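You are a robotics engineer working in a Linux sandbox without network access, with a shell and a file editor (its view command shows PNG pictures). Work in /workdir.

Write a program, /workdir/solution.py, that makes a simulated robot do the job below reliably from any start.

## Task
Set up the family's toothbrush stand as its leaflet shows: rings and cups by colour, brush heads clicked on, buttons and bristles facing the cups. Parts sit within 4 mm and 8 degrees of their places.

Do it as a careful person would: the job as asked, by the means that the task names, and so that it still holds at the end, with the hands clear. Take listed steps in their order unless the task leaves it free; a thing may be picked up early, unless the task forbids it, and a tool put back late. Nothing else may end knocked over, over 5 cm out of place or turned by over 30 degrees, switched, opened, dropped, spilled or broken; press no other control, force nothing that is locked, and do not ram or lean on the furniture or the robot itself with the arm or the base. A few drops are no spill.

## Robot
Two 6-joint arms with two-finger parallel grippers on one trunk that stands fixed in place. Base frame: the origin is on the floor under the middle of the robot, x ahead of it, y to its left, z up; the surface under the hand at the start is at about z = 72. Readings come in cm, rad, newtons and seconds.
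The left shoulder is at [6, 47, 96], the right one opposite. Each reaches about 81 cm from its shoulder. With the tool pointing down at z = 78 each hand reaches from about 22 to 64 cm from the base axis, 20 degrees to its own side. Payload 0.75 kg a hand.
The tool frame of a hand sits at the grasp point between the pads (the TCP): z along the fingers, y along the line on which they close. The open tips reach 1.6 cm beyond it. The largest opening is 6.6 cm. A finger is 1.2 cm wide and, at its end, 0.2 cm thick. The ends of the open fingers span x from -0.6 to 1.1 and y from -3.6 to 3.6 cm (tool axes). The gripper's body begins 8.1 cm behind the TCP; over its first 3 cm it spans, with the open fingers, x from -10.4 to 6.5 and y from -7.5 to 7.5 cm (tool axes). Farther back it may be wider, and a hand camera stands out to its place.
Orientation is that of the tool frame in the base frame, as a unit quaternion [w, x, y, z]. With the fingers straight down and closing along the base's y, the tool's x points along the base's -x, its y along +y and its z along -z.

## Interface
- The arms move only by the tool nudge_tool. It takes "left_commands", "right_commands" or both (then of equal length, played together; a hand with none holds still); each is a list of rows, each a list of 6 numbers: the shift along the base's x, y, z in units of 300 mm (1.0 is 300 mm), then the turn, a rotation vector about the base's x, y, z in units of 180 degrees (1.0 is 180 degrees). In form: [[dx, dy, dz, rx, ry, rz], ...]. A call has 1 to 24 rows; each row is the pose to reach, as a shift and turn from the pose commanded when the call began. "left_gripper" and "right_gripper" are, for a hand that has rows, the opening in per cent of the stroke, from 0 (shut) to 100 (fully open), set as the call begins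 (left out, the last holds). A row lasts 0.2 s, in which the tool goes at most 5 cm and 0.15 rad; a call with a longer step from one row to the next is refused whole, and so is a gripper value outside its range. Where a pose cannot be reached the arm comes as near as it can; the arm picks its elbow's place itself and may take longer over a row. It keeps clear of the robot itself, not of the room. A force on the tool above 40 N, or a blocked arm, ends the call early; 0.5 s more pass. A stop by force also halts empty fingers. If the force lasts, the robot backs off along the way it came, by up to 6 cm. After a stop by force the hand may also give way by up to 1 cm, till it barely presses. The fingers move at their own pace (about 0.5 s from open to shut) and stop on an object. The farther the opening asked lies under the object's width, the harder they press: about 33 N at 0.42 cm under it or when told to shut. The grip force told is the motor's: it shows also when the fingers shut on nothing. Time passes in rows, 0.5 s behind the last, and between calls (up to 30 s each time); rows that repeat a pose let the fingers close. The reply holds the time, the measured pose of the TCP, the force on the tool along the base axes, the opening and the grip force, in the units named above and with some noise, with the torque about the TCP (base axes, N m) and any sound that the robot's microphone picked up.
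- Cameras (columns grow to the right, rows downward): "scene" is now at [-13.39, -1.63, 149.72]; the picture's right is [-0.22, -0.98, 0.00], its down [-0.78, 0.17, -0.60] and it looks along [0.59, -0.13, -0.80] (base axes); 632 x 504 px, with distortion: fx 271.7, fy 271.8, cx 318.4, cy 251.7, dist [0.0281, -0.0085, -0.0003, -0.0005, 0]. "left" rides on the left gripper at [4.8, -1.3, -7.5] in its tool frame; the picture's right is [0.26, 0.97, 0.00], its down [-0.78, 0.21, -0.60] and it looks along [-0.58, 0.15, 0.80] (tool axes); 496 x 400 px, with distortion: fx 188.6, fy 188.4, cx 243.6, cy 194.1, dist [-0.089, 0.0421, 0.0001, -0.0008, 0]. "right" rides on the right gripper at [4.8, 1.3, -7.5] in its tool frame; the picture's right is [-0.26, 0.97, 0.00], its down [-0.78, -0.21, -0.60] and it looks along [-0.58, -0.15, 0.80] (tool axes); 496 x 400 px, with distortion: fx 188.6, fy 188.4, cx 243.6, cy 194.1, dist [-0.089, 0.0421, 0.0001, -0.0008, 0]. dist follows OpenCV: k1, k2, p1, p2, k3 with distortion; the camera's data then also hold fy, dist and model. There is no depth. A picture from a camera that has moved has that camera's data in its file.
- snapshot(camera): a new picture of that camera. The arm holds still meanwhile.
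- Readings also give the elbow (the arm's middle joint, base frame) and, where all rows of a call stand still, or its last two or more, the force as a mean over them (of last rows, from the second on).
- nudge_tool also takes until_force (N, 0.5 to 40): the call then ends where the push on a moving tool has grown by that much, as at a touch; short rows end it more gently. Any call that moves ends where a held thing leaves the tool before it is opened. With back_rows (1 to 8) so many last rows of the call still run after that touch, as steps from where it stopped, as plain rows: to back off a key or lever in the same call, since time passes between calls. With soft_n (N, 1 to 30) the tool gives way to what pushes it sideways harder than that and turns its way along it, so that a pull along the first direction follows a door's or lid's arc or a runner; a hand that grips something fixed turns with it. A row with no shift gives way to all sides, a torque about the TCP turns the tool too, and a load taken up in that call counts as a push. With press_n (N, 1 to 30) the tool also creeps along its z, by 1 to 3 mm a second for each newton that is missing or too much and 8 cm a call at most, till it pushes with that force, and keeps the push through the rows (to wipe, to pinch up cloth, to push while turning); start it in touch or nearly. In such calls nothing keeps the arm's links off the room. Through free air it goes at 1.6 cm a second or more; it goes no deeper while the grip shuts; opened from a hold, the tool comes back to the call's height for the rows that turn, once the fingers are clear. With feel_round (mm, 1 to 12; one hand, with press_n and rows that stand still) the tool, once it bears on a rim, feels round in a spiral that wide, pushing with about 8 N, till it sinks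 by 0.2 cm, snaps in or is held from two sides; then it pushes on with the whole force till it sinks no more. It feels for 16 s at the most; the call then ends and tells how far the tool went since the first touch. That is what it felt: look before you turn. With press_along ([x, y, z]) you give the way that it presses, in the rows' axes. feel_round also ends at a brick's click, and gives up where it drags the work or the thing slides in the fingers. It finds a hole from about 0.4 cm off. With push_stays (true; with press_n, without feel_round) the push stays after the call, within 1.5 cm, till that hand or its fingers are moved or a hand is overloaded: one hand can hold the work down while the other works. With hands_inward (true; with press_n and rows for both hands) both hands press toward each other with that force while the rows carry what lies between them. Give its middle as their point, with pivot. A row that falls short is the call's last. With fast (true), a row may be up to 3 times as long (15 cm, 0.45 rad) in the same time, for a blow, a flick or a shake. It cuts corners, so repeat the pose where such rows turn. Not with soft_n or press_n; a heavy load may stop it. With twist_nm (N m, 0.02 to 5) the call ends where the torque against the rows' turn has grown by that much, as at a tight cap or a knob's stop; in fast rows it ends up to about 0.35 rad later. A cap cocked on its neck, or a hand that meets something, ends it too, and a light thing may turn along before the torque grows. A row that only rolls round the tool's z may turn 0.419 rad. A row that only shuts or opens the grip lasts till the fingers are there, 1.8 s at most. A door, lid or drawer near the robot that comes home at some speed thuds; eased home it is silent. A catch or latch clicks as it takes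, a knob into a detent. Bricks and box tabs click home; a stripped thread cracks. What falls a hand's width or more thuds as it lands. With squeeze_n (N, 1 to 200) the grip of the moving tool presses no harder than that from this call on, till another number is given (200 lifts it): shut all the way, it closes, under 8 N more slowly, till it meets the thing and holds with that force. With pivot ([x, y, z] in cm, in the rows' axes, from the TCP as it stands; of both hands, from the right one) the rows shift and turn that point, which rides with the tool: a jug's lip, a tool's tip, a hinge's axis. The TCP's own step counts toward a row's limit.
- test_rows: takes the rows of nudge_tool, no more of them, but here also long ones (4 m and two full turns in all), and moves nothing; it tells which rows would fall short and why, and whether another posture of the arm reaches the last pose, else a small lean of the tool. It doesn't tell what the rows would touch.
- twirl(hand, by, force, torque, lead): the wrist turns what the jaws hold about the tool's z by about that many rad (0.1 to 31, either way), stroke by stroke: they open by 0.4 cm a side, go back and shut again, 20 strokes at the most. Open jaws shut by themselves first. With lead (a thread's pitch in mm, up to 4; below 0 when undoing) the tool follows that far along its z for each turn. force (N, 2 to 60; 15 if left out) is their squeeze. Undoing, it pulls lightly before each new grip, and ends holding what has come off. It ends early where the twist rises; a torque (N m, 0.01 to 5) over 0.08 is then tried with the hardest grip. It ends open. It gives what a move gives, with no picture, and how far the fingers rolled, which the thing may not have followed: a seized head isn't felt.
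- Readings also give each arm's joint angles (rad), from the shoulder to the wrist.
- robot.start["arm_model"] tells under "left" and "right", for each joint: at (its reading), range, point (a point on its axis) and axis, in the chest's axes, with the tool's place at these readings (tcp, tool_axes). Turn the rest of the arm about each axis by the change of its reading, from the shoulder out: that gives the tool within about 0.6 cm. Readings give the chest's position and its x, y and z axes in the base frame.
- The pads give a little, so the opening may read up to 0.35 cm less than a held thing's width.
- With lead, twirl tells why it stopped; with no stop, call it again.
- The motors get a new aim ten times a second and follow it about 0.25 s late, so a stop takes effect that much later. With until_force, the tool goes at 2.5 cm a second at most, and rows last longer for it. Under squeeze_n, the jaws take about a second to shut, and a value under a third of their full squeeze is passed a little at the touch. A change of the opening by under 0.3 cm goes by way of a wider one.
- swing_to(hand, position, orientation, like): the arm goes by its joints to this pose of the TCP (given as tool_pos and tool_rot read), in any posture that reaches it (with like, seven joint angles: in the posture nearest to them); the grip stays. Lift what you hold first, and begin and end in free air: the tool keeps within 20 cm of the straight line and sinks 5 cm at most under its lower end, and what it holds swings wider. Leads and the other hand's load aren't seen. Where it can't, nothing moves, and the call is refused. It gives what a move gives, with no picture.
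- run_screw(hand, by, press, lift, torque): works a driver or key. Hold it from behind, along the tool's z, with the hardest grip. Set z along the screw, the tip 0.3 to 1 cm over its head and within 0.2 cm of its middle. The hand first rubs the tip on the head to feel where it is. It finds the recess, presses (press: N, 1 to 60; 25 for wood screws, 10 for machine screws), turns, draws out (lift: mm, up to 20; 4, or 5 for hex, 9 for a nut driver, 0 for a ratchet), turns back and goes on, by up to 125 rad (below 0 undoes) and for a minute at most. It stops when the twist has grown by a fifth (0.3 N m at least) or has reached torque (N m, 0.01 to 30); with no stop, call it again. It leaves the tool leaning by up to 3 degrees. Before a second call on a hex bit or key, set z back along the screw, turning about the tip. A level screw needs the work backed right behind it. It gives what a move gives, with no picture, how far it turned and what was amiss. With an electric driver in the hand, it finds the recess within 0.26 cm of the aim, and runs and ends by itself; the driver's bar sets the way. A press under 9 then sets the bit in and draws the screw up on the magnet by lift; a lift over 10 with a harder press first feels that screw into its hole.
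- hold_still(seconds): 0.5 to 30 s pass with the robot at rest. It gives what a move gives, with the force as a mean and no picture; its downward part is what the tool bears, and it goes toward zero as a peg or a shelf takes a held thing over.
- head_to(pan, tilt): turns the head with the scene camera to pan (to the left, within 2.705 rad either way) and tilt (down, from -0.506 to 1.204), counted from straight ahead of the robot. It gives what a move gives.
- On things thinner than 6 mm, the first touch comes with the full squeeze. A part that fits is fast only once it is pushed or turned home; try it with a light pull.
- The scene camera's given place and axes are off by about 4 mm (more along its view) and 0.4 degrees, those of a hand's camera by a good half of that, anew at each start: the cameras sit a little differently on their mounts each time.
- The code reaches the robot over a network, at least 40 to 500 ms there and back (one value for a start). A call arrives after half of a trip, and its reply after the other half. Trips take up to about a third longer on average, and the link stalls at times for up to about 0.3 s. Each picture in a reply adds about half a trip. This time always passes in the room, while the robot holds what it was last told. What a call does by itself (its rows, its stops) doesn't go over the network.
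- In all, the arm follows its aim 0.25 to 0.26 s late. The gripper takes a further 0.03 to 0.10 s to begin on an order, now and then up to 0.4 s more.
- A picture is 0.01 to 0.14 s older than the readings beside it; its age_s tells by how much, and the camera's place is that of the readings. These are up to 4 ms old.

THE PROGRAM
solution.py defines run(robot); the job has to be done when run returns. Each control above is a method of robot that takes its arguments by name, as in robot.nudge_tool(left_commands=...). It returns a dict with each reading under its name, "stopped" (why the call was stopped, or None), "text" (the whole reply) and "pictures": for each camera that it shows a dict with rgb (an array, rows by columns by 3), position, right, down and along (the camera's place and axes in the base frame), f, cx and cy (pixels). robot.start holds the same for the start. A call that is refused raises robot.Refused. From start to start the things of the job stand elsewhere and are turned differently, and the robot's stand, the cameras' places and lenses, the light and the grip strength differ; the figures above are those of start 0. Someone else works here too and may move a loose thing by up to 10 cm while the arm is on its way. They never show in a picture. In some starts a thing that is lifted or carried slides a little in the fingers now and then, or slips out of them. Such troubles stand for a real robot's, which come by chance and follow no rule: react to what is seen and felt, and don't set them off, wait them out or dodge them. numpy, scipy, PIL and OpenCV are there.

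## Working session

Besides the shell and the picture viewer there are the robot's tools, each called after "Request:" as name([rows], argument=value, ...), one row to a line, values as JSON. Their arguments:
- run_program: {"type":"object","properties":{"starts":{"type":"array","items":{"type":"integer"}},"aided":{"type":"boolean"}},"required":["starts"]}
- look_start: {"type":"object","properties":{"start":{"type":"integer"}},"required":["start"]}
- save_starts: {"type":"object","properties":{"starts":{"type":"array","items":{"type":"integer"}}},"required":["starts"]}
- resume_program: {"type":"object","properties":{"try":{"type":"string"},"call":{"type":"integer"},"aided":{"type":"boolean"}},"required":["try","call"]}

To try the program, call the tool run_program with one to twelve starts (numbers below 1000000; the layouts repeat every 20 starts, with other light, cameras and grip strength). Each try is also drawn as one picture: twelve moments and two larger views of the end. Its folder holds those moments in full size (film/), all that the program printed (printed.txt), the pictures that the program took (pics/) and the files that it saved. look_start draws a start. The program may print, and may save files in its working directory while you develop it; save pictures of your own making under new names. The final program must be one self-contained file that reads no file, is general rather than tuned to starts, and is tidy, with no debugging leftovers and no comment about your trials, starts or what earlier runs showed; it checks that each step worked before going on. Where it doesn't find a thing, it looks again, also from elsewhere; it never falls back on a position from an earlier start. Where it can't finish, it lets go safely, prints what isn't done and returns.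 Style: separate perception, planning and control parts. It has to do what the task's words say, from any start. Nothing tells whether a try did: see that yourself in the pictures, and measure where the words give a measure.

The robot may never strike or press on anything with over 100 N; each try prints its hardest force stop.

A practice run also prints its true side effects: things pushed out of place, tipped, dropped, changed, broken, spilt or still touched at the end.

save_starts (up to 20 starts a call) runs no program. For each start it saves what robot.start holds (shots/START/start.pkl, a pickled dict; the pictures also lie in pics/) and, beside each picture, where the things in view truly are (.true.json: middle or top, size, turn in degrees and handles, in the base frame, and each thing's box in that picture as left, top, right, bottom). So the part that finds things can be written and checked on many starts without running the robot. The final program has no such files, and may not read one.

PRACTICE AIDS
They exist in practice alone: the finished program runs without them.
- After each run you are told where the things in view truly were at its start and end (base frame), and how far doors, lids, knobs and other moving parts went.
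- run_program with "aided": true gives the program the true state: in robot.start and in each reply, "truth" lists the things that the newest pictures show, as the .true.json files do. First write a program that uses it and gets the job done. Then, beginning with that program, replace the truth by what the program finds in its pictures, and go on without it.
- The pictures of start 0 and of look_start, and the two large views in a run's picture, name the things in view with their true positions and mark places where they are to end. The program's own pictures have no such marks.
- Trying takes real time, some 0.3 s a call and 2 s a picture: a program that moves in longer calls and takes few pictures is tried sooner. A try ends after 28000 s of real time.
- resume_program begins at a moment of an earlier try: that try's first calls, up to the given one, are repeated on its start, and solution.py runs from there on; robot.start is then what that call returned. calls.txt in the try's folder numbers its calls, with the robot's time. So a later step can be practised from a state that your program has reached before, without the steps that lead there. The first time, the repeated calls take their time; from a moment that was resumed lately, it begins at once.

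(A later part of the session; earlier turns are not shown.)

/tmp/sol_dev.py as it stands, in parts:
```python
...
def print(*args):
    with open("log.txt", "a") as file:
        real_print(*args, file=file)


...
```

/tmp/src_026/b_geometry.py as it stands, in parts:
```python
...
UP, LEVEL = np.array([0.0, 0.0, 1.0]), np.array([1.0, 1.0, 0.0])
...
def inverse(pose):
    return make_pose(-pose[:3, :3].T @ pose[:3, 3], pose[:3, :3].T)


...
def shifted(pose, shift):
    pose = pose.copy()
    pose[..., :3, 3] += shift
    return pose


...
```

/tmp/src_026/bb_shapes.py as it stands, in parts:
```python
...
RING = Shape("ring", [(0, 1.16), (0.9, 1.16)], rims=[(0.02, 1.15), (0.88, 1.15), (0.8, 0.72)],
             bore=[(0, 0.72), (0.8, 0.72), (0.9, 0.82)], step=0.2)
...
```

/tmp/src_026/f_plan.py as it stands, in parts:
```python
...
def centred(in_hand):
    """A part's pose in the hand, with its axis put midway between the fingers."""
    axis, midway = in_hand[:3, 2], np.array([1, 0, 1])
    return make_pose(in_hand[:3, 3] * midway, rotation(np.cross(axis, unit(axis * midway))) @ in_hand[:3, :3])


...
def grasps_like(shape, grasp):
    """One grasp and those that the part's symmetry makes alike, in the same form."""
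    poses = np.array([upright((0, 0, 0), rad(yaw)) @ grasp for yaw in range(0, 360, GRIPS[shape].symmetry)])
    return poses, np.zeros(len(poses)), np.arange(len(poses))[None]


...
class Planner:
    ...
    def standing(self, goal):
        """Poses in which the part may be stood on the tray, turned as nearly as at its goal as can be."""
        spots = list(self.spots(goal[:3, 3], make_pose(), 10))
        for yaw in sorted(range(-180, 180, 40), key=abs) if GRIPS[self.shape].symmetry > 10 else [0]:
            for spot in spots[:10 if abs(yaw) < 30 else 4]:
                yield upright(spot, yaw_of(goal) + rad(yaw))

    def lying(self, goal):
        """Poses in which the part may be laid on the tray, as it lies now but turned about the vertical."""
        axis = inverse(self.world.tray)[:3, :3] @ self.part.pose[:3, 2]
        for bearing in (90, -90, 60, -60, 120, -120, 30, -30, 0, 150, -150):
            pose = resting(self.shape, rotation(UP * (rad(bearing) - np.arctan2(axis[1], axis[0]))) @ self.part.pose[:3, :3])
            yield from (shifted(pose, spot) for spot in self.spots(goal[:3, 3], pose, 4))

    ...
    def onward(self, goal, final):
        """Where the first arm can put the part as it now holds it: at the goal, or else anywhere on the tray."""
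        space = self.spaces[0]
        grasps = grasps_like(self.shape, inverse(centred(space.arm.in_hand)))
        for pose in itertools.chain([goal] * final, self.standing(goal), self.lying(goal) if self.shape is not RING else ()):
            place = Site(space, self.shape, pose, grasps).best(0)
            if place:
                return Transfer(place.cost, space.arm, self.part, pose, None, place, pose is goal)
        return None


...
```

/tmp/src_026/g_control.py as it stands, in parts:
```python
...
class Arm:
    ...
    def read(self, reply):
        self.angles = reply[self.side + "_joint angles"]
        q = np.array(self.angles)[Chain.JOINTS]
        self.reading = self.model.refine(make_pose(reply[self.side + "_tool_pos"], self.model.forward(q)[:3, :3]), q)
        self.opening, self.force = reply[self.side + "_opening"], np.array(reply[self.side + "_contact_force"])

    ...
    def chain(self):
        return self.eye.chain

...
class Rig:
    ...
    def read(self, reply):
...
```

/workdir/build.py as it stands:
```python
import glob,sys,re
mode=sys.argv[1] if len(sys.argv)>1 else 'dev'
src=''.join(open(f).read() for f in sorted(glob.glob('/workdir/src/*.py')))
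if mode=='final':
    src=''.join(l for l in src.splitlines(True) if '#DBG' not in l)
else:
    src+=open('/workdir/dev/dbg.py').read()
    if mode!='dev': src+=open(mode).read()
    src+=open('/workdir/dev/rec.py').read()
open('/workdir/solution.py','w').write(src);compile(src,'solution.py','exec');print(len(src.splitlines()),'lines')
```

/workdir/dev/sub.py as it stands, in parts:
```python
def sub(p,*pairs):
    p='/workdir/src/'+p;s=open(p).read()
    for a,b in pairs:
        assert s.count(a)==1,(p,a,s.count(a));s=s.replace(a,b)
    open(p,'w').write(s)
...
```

```bash
cd /workdir; export OMP_NUM_THREADS=1 OPENBLAS_NUM_THREADS=1; python3 - <<'E'
exec(open('/workdir/dev/sub.py').read())
sub('f_plan.py',('''        """Where the first arm can put the part as it now holds it: at the goal, or else anywhere on the tray."""
        space = self.spaces[0]
        grasps = grasps_like(self.shape, inverse(centred(space.arm.in_hand)))
        for pose in itertools.chain([goal] * final, self.standing(goal), self.lying(goal) if self.shape is not RING else ()):
''','''        """Where the first arm can put the part as it now holds it: at the goal, or else anywhere on the tray.

        Where the fingertips reach below a ring, it is let go just above the tray.
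        """
        space = self.spaces[0]
        grasps = grasps_like(self.shape, inverse(centred(space.arm.in_hand)))
        others = (shifted(pose, UP * 0.45) for pose in self.standing(goal)) if self.shape is RING else self.lying(goal)
        for pose in itertools.chain([goal] * final, self.standing(goal), others):
'''))
E
timeout 300 python3 dev/t145.py | tail -5; grep -h Setback runs/02[56]_*/printed.txt | sed 's/\(blue\|pink\|green\|yellow\|orange\) //' | sort | uniq -c | sort -rn; cat src/g_control.py
```

```text
13 [-0.22  0.   -0.97] s s s s s s s s s
25 [-0.42  0.   -0.91] - s s s s s s s s
40 [-0.64  0.   -0.77] - s s s s s s s s
55 [-0.82  0.   -0.57] G G G G G G G G G
70 [-0.94  0.   -0.34] G G G G G G G G G
      3 Setback: there is no room to put the ring down.
      3 Setback: there is no room to put the cup down.
      3 Setback: the cup isn't seen where it was put.
      2 Setback: the ring wasn't gripped.
      2 Setback: no grasp is found for the head.
      2 Setback: a part had to be let go.
      1 Setback: the tube isn't seen where it was.
      1 Setback: the tube isn't seen where it was put.
      1 Setback: the tube has moved.
      1 Setback: the ring has swung in the fingers.
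      1 Setback: the head wasn't gripped.
      1 Setback: the head isn't where it was.
      1 Setback: the handle doesn't go into its place.
      1 Setback: the cup wasn't gripped.
      1 Setback: the cup isn't where it was.
      1 Setback: the cup isn't seen where it was.
      1 Setback: the cup isn't seen in the hand.
      1 Setback: the arm was stopped: stopped in row 13 (right hand): the held thing left the tool; the commanded pose is now the measured one.
      1 Setback: a straight move is out of reach.


# ======================================================================================
# Control
# ======================================================================================

class Arm:
    """One arm's state, and the aims that make up for its sag and for the play of its sticking joints."""

    PLAY = np.array([4.3, 11.5, 8.3, 2.3, 1.9, 3.7]) / 1000
    SAG = np.array([0, 0.17, 0.17, 0.8, 0.43, 0.8]) / 1000
    STIFFNESS = np.array([100, 260, 235, 50, 100, 50]) * 100

    def __init__(self, side, start):
        self.side, self.hand = side, 1 if side == "left" else -1
        self.model = Chain(start["arm_model"][side], make_pose(start["chest position"], np.transpose(start["chest axes"])))
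        self.read(start)
        self.eye = Eye(start["pictures"][side], self.model, self.model.forward(self.reading))
        self.aim, self.bias = self.reading.copy(), np.zeros(6)
        self.part = self.in_hand = self.gripped = None

    def read(self, reply):
        self.angles = reply[self.side + "_joint angles"]
        q = np.array(self.angles)[Chain.JOINTS]
        self.reading = self.model.refine(make_pose(reply[self.side + "_tool_pos"], self.model.forward(q)[:3, :3]), q)
        self.opening, self.force = reply[self.side + "_opening"], np.array(reply[self.side + "_contact_force"])

    @property
    def chain(self):
        return self.eye.chain

    @property
    def joints(self):
        return self.reading + self.eye.zeros

    @property
    def tool(self):
        return self.chain.forward(self.joints)

    def screens(self, near):
        """What of this arm hides things from a camera; from afar its rough bulk will do."""
        hand = Hand(self.tool, self.opening)
        return [Balls(arm_balls(self.chain, self.joints)), hand if near else Balls(hand.balls())]

    def stance(self, x, y, z, heading, tilt, roll):
        """The joint angles for a pose that is given for the left arm, in degrees, and mirrored for the right one."""
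        return self.chain.solve(make_pose((x, y * self.hand, z), hand_turn(*rad([heading * self.hand, tilt, roll * self.hand]))))

    def outward(self, point):
        return unit((point - self.chain.shoulder) * LEVEL)

    def slant(self, point):
        """A way down to a point on which each of the three big joints keeps turning."""
        return 0.4 * self.outward(point) + 0.3 * self.hand * np.cross(self.outward(point), UP) - UP

    def rest_aim(self, q):
        """The aim under which the joints rest at q, in the middle of their play."""
        tool, points, axes = self.chain.frames(q)
        weights = ((points[2], 2), (points[4], 4), (apply(tool, (-2, 0, -11)), 6))
        moment = sum(np.cross(axes, place - points)[:, 2] * (np.arange(6) < joints) for place, joints in weights)
        return q - self.eye.zeros + self.SAG * moment + self.bias

    def aims(self, path):
        """The aims that lead along a path of joint angles, and the way that each joint last turns."""
        way, aims, reached = np.zeros(6), [], self.joints
        for q in path:
            moving = np.abs(q - reached) > 3e-4
            way, reached = np.where(moving, np.sign(q - reached), way), np.where(moving, q, reached)
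            aims.append(np.clip(self.rest_aim(q) + way * self.PLAY, *(self.model.limits + [0.003, -0.003]).T))
        return aims, way


class Rig:
    """The robot's controls: joint paths, the grippers and the cameras."""

    def __init__(self, robot):
        self.robot, self.thud = robot, False
        self.arms = [Arm(side, robot.start) for side in SIDES]
        self.head = Eye(robot.start["pictures"]["scene"])
        for arm in self.arms:
            self.anchor(arm)

    def other(self, arm):
        return self.arms[arm is self.arms[0]]

    def read(self, reply):
        self.thud |= "thud" in str(reply.get("heard"))
        for arm in self.arms:
            arm.read(reply)
            if arm.part:
                arm.part.pose = arm.tool @ arm.in_hand
                arm.part.clicked |= arm.part.shape is HEAD and "snap" in str(reply.get("heard"))
        DEBUG["t"] = reply["t"]  #DBG
        return reply

    def anchor(self, arm):
        """Gives the arm a known aim where it stands; rows count from the last aim."""
        arm.aim = arm.rest_aim(arm.joints)
        pose = arm.model.forward(arm.aim)
        quaternion = np.roll(Rotation.from_matrix(pose[:3, :3]).as_quat(), 1)
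        try:
            self.read(self.robot.swing_to(hand=arm.side, position=pose[:3, 3].tolist(),
                                          orientation=quaternion.tolist(), like=list(arm.angles)))
        except self.robot.Refused:
            arm.aim = arm.rest_aim(arm.joints)

    def send(self, aims, **options):
        """Plays lists of aims, one for each arm named; returns the last reply."""
        for arm, todo in aims.items():
            aims[arm] = []
            for a, b in zip([arm.aim] + todo, todo):
                step = difference(arm.model.forward(b), arm.model.forward(a))
                count = int(max(np.linalg.norm(step[:3]) / 4.6, np.linalg.norm(step[3:]) / 0.14)) + 1
                aims[arm] += list(np.linspace(a, b, count + 1)[1:])
        length = max(map(len, aims.values()))
        for chunk in np.array_split(np.arange(length), -(-length // 24)):
            for arm, todo in aims.items():
                begin, rows = arm.model.forward(arm.aim), [todo[min(i, len(todo) - 1)] for i in chunk]
                options[arm.side + "_commands"] = [
                    (difference(arm.model.forward(q), begin) / np.repeat([30, np.pi], 3)).tolist() for q in rows]
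                arm.aim = rows[-1]
            reply = self.read(self.robot.nudge_tool(**options))
            if reply.get("heard"): print("   SOUND", reply["heard"])  #DBG
            if reply["stopped"] or "out of reach" in reply["text"]:
                print("STOP", reply["stopped"], [l for l in reply["text"].split("\n") if "reach" in l])  #DBG
                for arm in aims:
                    self.anchor(arm)
                raise Doubt(f"the arm was stopped: {reply['stopped'] or 'out of reach'}")
        return reply

    def travel(self, routes, pace=2.4, free=True):
        """Moves arms through their joint waypoints, easing in and out, at about pace cm a row."""
        paths, lengths = {}, {}
        for arm, route in routes.items():
            corners = [arm.joints] + list(route)
            paths[arm] = np.vstack([corners[:1]] + [np.linspace(a, b, 5)[1:] for a, b in zip(corners, corners[1:])])
            tools = [arm.chain.forward(q) for q in paths[arm]]
            steps = np.array([difference(b, a) for a, b in zip(tools, tools[1:])])
            costs = np.c_[np.linalg.norm(steps[:, :3], axis=1), 28 * np.linalg.norm(steps[:, 3:], axis=1),
                          20 * np.abs(np.diff(paths[arm], axis=0))].max(axis=1)
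            lengths[arm] = np.r_[0, np.cumsum(costs + 1e-9)]
        rows = max(length[-1] for length in lengths.values()) / pace + 2
        legs = int(rows / 19) + 1
        ease = (1 - np.cos(np.linspace(0, np.pi, int(rows / legs) + 1)[1:])) / 2
        for leg in range(legs):
            aims, ways = {}, {}
            for arm, length in lengths.items():
                marks = (leg + ease) / legs * length[-1]
                aims[arm], ways[arm] = arm.aims(np.array([np.interp(marks, length, q) for q in paths[arm].T]).T)
                if leg == legs - 1:
                    aims[arm] += [aims[arm][-1]] * 2 + [arm.rest_aim(paths[arm][-1])]
            self.send(aims)
        for arm, path in paths.items():
            if free:
                arm.bias = np.clip(arm.bias + 0.5 * (path[-1] - arm.joints) * np.abs(ways[arm]), -0.03, 0.03)

    def straight(self, arm, goal, pace=1.0, free=True):
        """Moves the tool along a straight line to a pose."""
        start = arm.tool
        count = int(np.linalg.norm(difference(goal, start)[:3]) / 2) + 1
        route = arm.chain.solve(np.array([between(start, goal, (i + 1) / count) for i in range(count)]))
        if not np.isfinite(route).all() or np.abs(route[-1] - arm.joints).max() > 1.2:
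            raise Trouble("a straight move is out of reach")
        self.travel({arm: route}, pace, free)

    def turn(self, arm, point, angle):
        """Turns the tool about the vertical through a point."""
        turns = [upright(point, share * angle) @ make_pose(-point) for share in np.linspace(0, 1, int(abs(angle) / 0.05) + 2)[1:]]
        route = arm.chain.solve(np.array(turns) @ arm.tool)
        if not np.isfinite(route).all():
            raise Trouble("a turn is out of reach")
        self.travel({arm: route}, 0.6, free=False)

    def shift(self, arm, shifts):
        """Shifts the aim without turning it, which the arm follows more finely than a turn."""
        start = arm.model.forward(arm.aim)
        self.send({arm: [arm.model.refine(shifted(start, shift), arm.aim) for shift in shifts]})

    def glide(self, arm, point, target):
        """Brings a point that rides with the tool down to a target, unless something holds it back.

        It comes in on a slant, on which no joint has to turn back.
        """
        way, target = arm.slant(target), target - 0.1 * arm.outward(target)
        for left in (0.75, 0.5, 0.25, 0):
            miss = target - way * left - apply(arm.tool, point)
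            self.shift(arm, [miss / 2, miss] + [miss + way * 0.1, miss + way * 0.1 - UP * 0.6] * (left == 0))
            print("   glide", left, ((apply(arm.tool, point) - target + way * left) * 10).round(1), arm.force)  #DBG
            if np.linalg.norm(target - way * left - apply(arm.tool, point)) > 1.25:
                break

    def presses(self, arm, point, forces):
        """Pushes straight down at a point that rides with the tool, and yields each of the forces once it is reached."""
        give = -arm.chain.jacobian(arm.joints, apply(arm.tool, point))[2] / arm.STIFFNESS
        rest = arm.rest_aim(arm.joints) + np.sign(give) * arm.PLAY
        before, start = apply(arm.tool, point), arm.joints  #DBG
        for force in forces:
            self.send({arm: list(np.linspace(arm.aim, rest + give * force, 4)[1:])})
            print("   press", force, ((apply(arm.tool, point) - before) * 10).round(1), arm.force, ((arm.joints - start) * 1000).round(0), arm.part.clicked)  #DBG
            yield force

    def ease_off(self, arm):
        self.send({arm: list(np.linspace(arm.aim, arm.rest_aim(arm.joints), 6)[1:])})

    def grip(self, arm, opening, squeeze=200):
        share = float(np.clip(100 * opening / STROKE, 0, 100))
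        self.send({arm: [arm.aim] * (7 if opening == 0 else 3)}, squeeze_n=squeeze, **{arm.side + "_gripper": share})

    def look(self, arm=None):
        """A picture from an arm's camera, or else from the head's."""
        side = arm.side if arm else "scene"
        picture = self.robot.snapshot(camera=side)["pictures"][side]
        if not arm:
            return View(picture, self.head)
        view = View(picture, arm.eye, arm.reading, arm.opening)
        arm.reading = view.joints
        if arm.part:
            arm.part.pose = arm.tool @ arm.in_hand
        return view
```

```bash
cd /workdir; export OMP_NUM_THREADS=1 OPENBLAS_NUM_THREADS=1; python3 build.py final; python3 dev/lint.py; diff solution.py /tmp/solution_026.py; grep -n 'DBG\|DEBUG\|open(\|truth' solution.py; cat dev/t140.py | head -30; timeout 200 python3 dev/t140.py runs/024_start137 2>&1 | tail -8; cp solution.py /tmp/solution_027.py; rm -rf /tmp/src_027; cp -r src /tmp/src_027
```

```text
2607 lines
unused arg find_fallen votes
unused def run
unused arg edges eye
unused arg hides eye
UNDEFINED top self
UNDEFINED top points
UNDEFINED top margin
UNDEFINED top x
UNDEFINED top inside
longest 136 lines >140: 0
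992c992
<     """Sets each eye's gain so that the tray's grey mat, the commonest of the darker tones there, looks the same to all."""
---
>     """Sets each eye's gain so that the tray's grey mat looks the same to all."""
996,1002c996,999
<         rgb = rgb[rgb.min(axis=1) > 35]
<         if len(rgb) > 50:
<             rgb = rgb[rgb[:, 1] < 1.25 * np.percentile(rgb[:, 1], 35)]
<             hues = rgb / rgb[:, 1:2]
<             strangeness = np.abs(hues - np.median(hues, axis=0)).max(axis=1)
<             mat = strangeness <= max(0.07, np.median(strangeness))
<             eye.gain = np.array([108, 113, 118]) / rgb[mat, 1].mean() / np.median(hues[mat], axis=0)
---
>         grey = rgb[(rgb[:, 0] < 1.08 * rgb[:, 2]) & (np.ptp(rgb, axis=1) < 0.25 * rgb[:, 1]) & (rgb[:, 1] > 55)]
>         if len(grey) > 50:
>             darker = grey[grey[:, 1] < 1.25 * np.percentile(grey[:, 1], 35)]
>             eye.gain = np.array([108, 113, 118]) / darker[:, 1].mean() / np.median(darker / darker[:, 1:2], axis=0)
1762,1765c1759
<         """Where the first arm can put the part as it now holds it: at the goal, or else anywhere on the tray.
< 
<         Where the fingertips reach below a ring, it is let go just above the tray.
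<         """
---
>         """Where the first arm can put the part as it now holds it: at the goal, or else anywhere on the tray."""
1768,1769c1762
<         others = (shifted(pose, UP * 0.45) for pose in self.standing(goal)) if self.shape is RING else self.lying(goal)
<         for pose in itertools.chain([goal] * final, self.standing(goal), others):
---
>         for pose in itertools.chain([goal] * final, self.standing(goal), self.lying(goal) if self.shape is not RING else ()):
# open-loop replay of a tape through solution.py
import sys,importlib.util,time,traceback
G={}
exec(open('/workdir/dev/lib.py').read(),G)
L=G['load'](sys.argv[1])
spec=importlib.util.spec_from_file_location('sol','/workdir/solution.py');sol=importlib.util.module_from_spec(spec);spec.loader.exec_module(sol)
class End(BaseException):pass
class R:
    class Refused(Exception):pass
    def __init__(s):s.start=L[0][2];s.i=1;s.skips=0
    def __getattr__(s,name):
        def call(**a):
            j=s.i
            def same(k):
                n,b,r=L[k]
                return n==name and (name!='snapshot' or b==a) and (name!='nudge_tool' or set(b)==set(a))
            while j<len(L) and j<s.i+6 and not same(j):j+=1
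            if j>=len(L):print('tape end');raise End
            if not same(j):
                s.skips+=1
                print('diverged at',s.i,name,list(a),'vs',L[s.i][0],list(L[s.i][1]))
                if s.skips>15:raise End
                k=s.i-1
                while L[k][0]!=name or isinstance(L[k][2],str) or (name=='snapshot' and L[k][1]!=a):k-=1
                return L[k][2]
            if j>s.i:print('skipped',j-s.i,'at',s.i)
            s.i=j+1
            if isinstance(L[j][2],str):raise s.Refused(L[j][2])
            return L[j][2]
        return call
Setback: no way was found for the right arm.
diverged at 514 nudge_tool ['squeeze_n', 'right_gripper', 'right_commands'] vs nudge_tool ['left_commands']
diverged at 514 nudge_tool ['right_commands'] vs nudge_tool ['left_commands']
diverged at 514 nudge_tool ['right_commands'] vs nudge_tool ['left_commands']
diverged at 514 nudge_tool ['right_commands'] vs nudge_tool ['left_commands']
diverged at 514 nudge_tool ['right_commands'] vs nudge_tool ['left_commands']
diverged at 514 nudge_tool ['squeeze_n', 'right_gripper', 'right_commands'] vs nudge_tool ['left_commands']
at 514 of 1032 48.76368713378906
```

```bash
cd /workdir; export OMP_NUM_THREADS=1 OPENBLAS_NUM_THREADS=1; sed 's#/workdir/solution.py#/tmp/solution_026.py#' dev/t140.py > /tmp/t140_old.py; (timeout 280 python3 /tmp/t140_old.py runs/024_start137 > /tmp/o0.txt 2>&1; timeout 280 python3 /tmp/t140_old.py runs/024_start140 > /tmp/o2.txt 2>&1) & (timeout 280 python3 dev/t140.py runs/024_start137 > /tmp/o1.txt 2>&1;  timeout 280 python3 dev/t140.py runs/024_start140 > /tmp/o3.txt 2>&1); wait; for i in 0 1 2 3; do echo == $i; head -6 /tmp/o$i.txt | cut -c1-150; tail -1 /tmp/o$i.txt; done; grep -n "Setback\|final\|staged " runs/024_start137/printed.txt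 | head -24
```

```text
== 0
The stand is set up.
at 1032 of 1032 100.95942497253418
at 1032 of 1032 100.95942497253418
== 1
diverged at 97 snapshot ['camera'] vs nudge_tool ['left_commands']
diverged at 97 snapshot ['camera'] vs nudge_tool ['left_commands']
skipped 2 at 480
skipped 6 at 487
diverged at 496 snapshot ['camera'] vs nudge_tool ['right_commands']
skipped 4 at 496
at 514 of 1032 52.234569787979126
== 2
Setback: the green ring wasn't gripped.
skipped 2 at 578
skipped 2 at 581
skipped 6 at 584
skipped 3 at 591
skipped 5 at 595
at 667 of 1385 72.00207543373108
== 3
Setback: the green ring wasn't gripped.
skipped 2 at 578
skipped 2 at 581
skipped 6 at 584
skipped 3 at 591
skipped 5 at 595
at 667 of 1385 75.01962018013
```

```bash
cd /workdir; export OMP_NUM_THREADS=1 OPENBLAS_NUM_THREADS=1; python3 - <<'E'
s=open('dev/t140.py').read()
s=s.replace("""                s.skips+=1
""","""                s.skips+=1
                f=sys._getframe()
                while f:
                    if 'solution' in f.f_code.co_filename:print('   in',f.f_code.co_name,f.f_lineno,{k:v for k,v in f.f_locals.items() if k in('miss','seen','borne','_')})
                    f=f.f_back
                raise End
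""")
open('/tmp/t140_why.py','w').write(s)
E
timeout 200 python3 /tmp/t140_why.py runs/024_start137; grep -n "hover" runs/024_start137/printed.txt | head -4
```

```text
   in look 2077 {}
   in look 2144 {}
   in looks 2150 {}
   in align 2371 {'_': 1, 'borne': True, 'seen': True, 'miss': Misfit(aside=np.float64(0.32296013839807153), above=np.float64(-0.022612545133455342), lean=np.float64(0.021134264224539588), turned=np.float64(-0.0006199397095572046))}
   in place 2430 {}
   in put 2441 {}
   in transfer 2453 {}
   in attempt 2506 {}
   in carry 2563 {}
   in advance 2554 {}
   in attempt 2506 {}
   in work 2574 {}
   in do 2591 {}
   in run 2603 {}
at 97 of 1032 20.64814567565918
```

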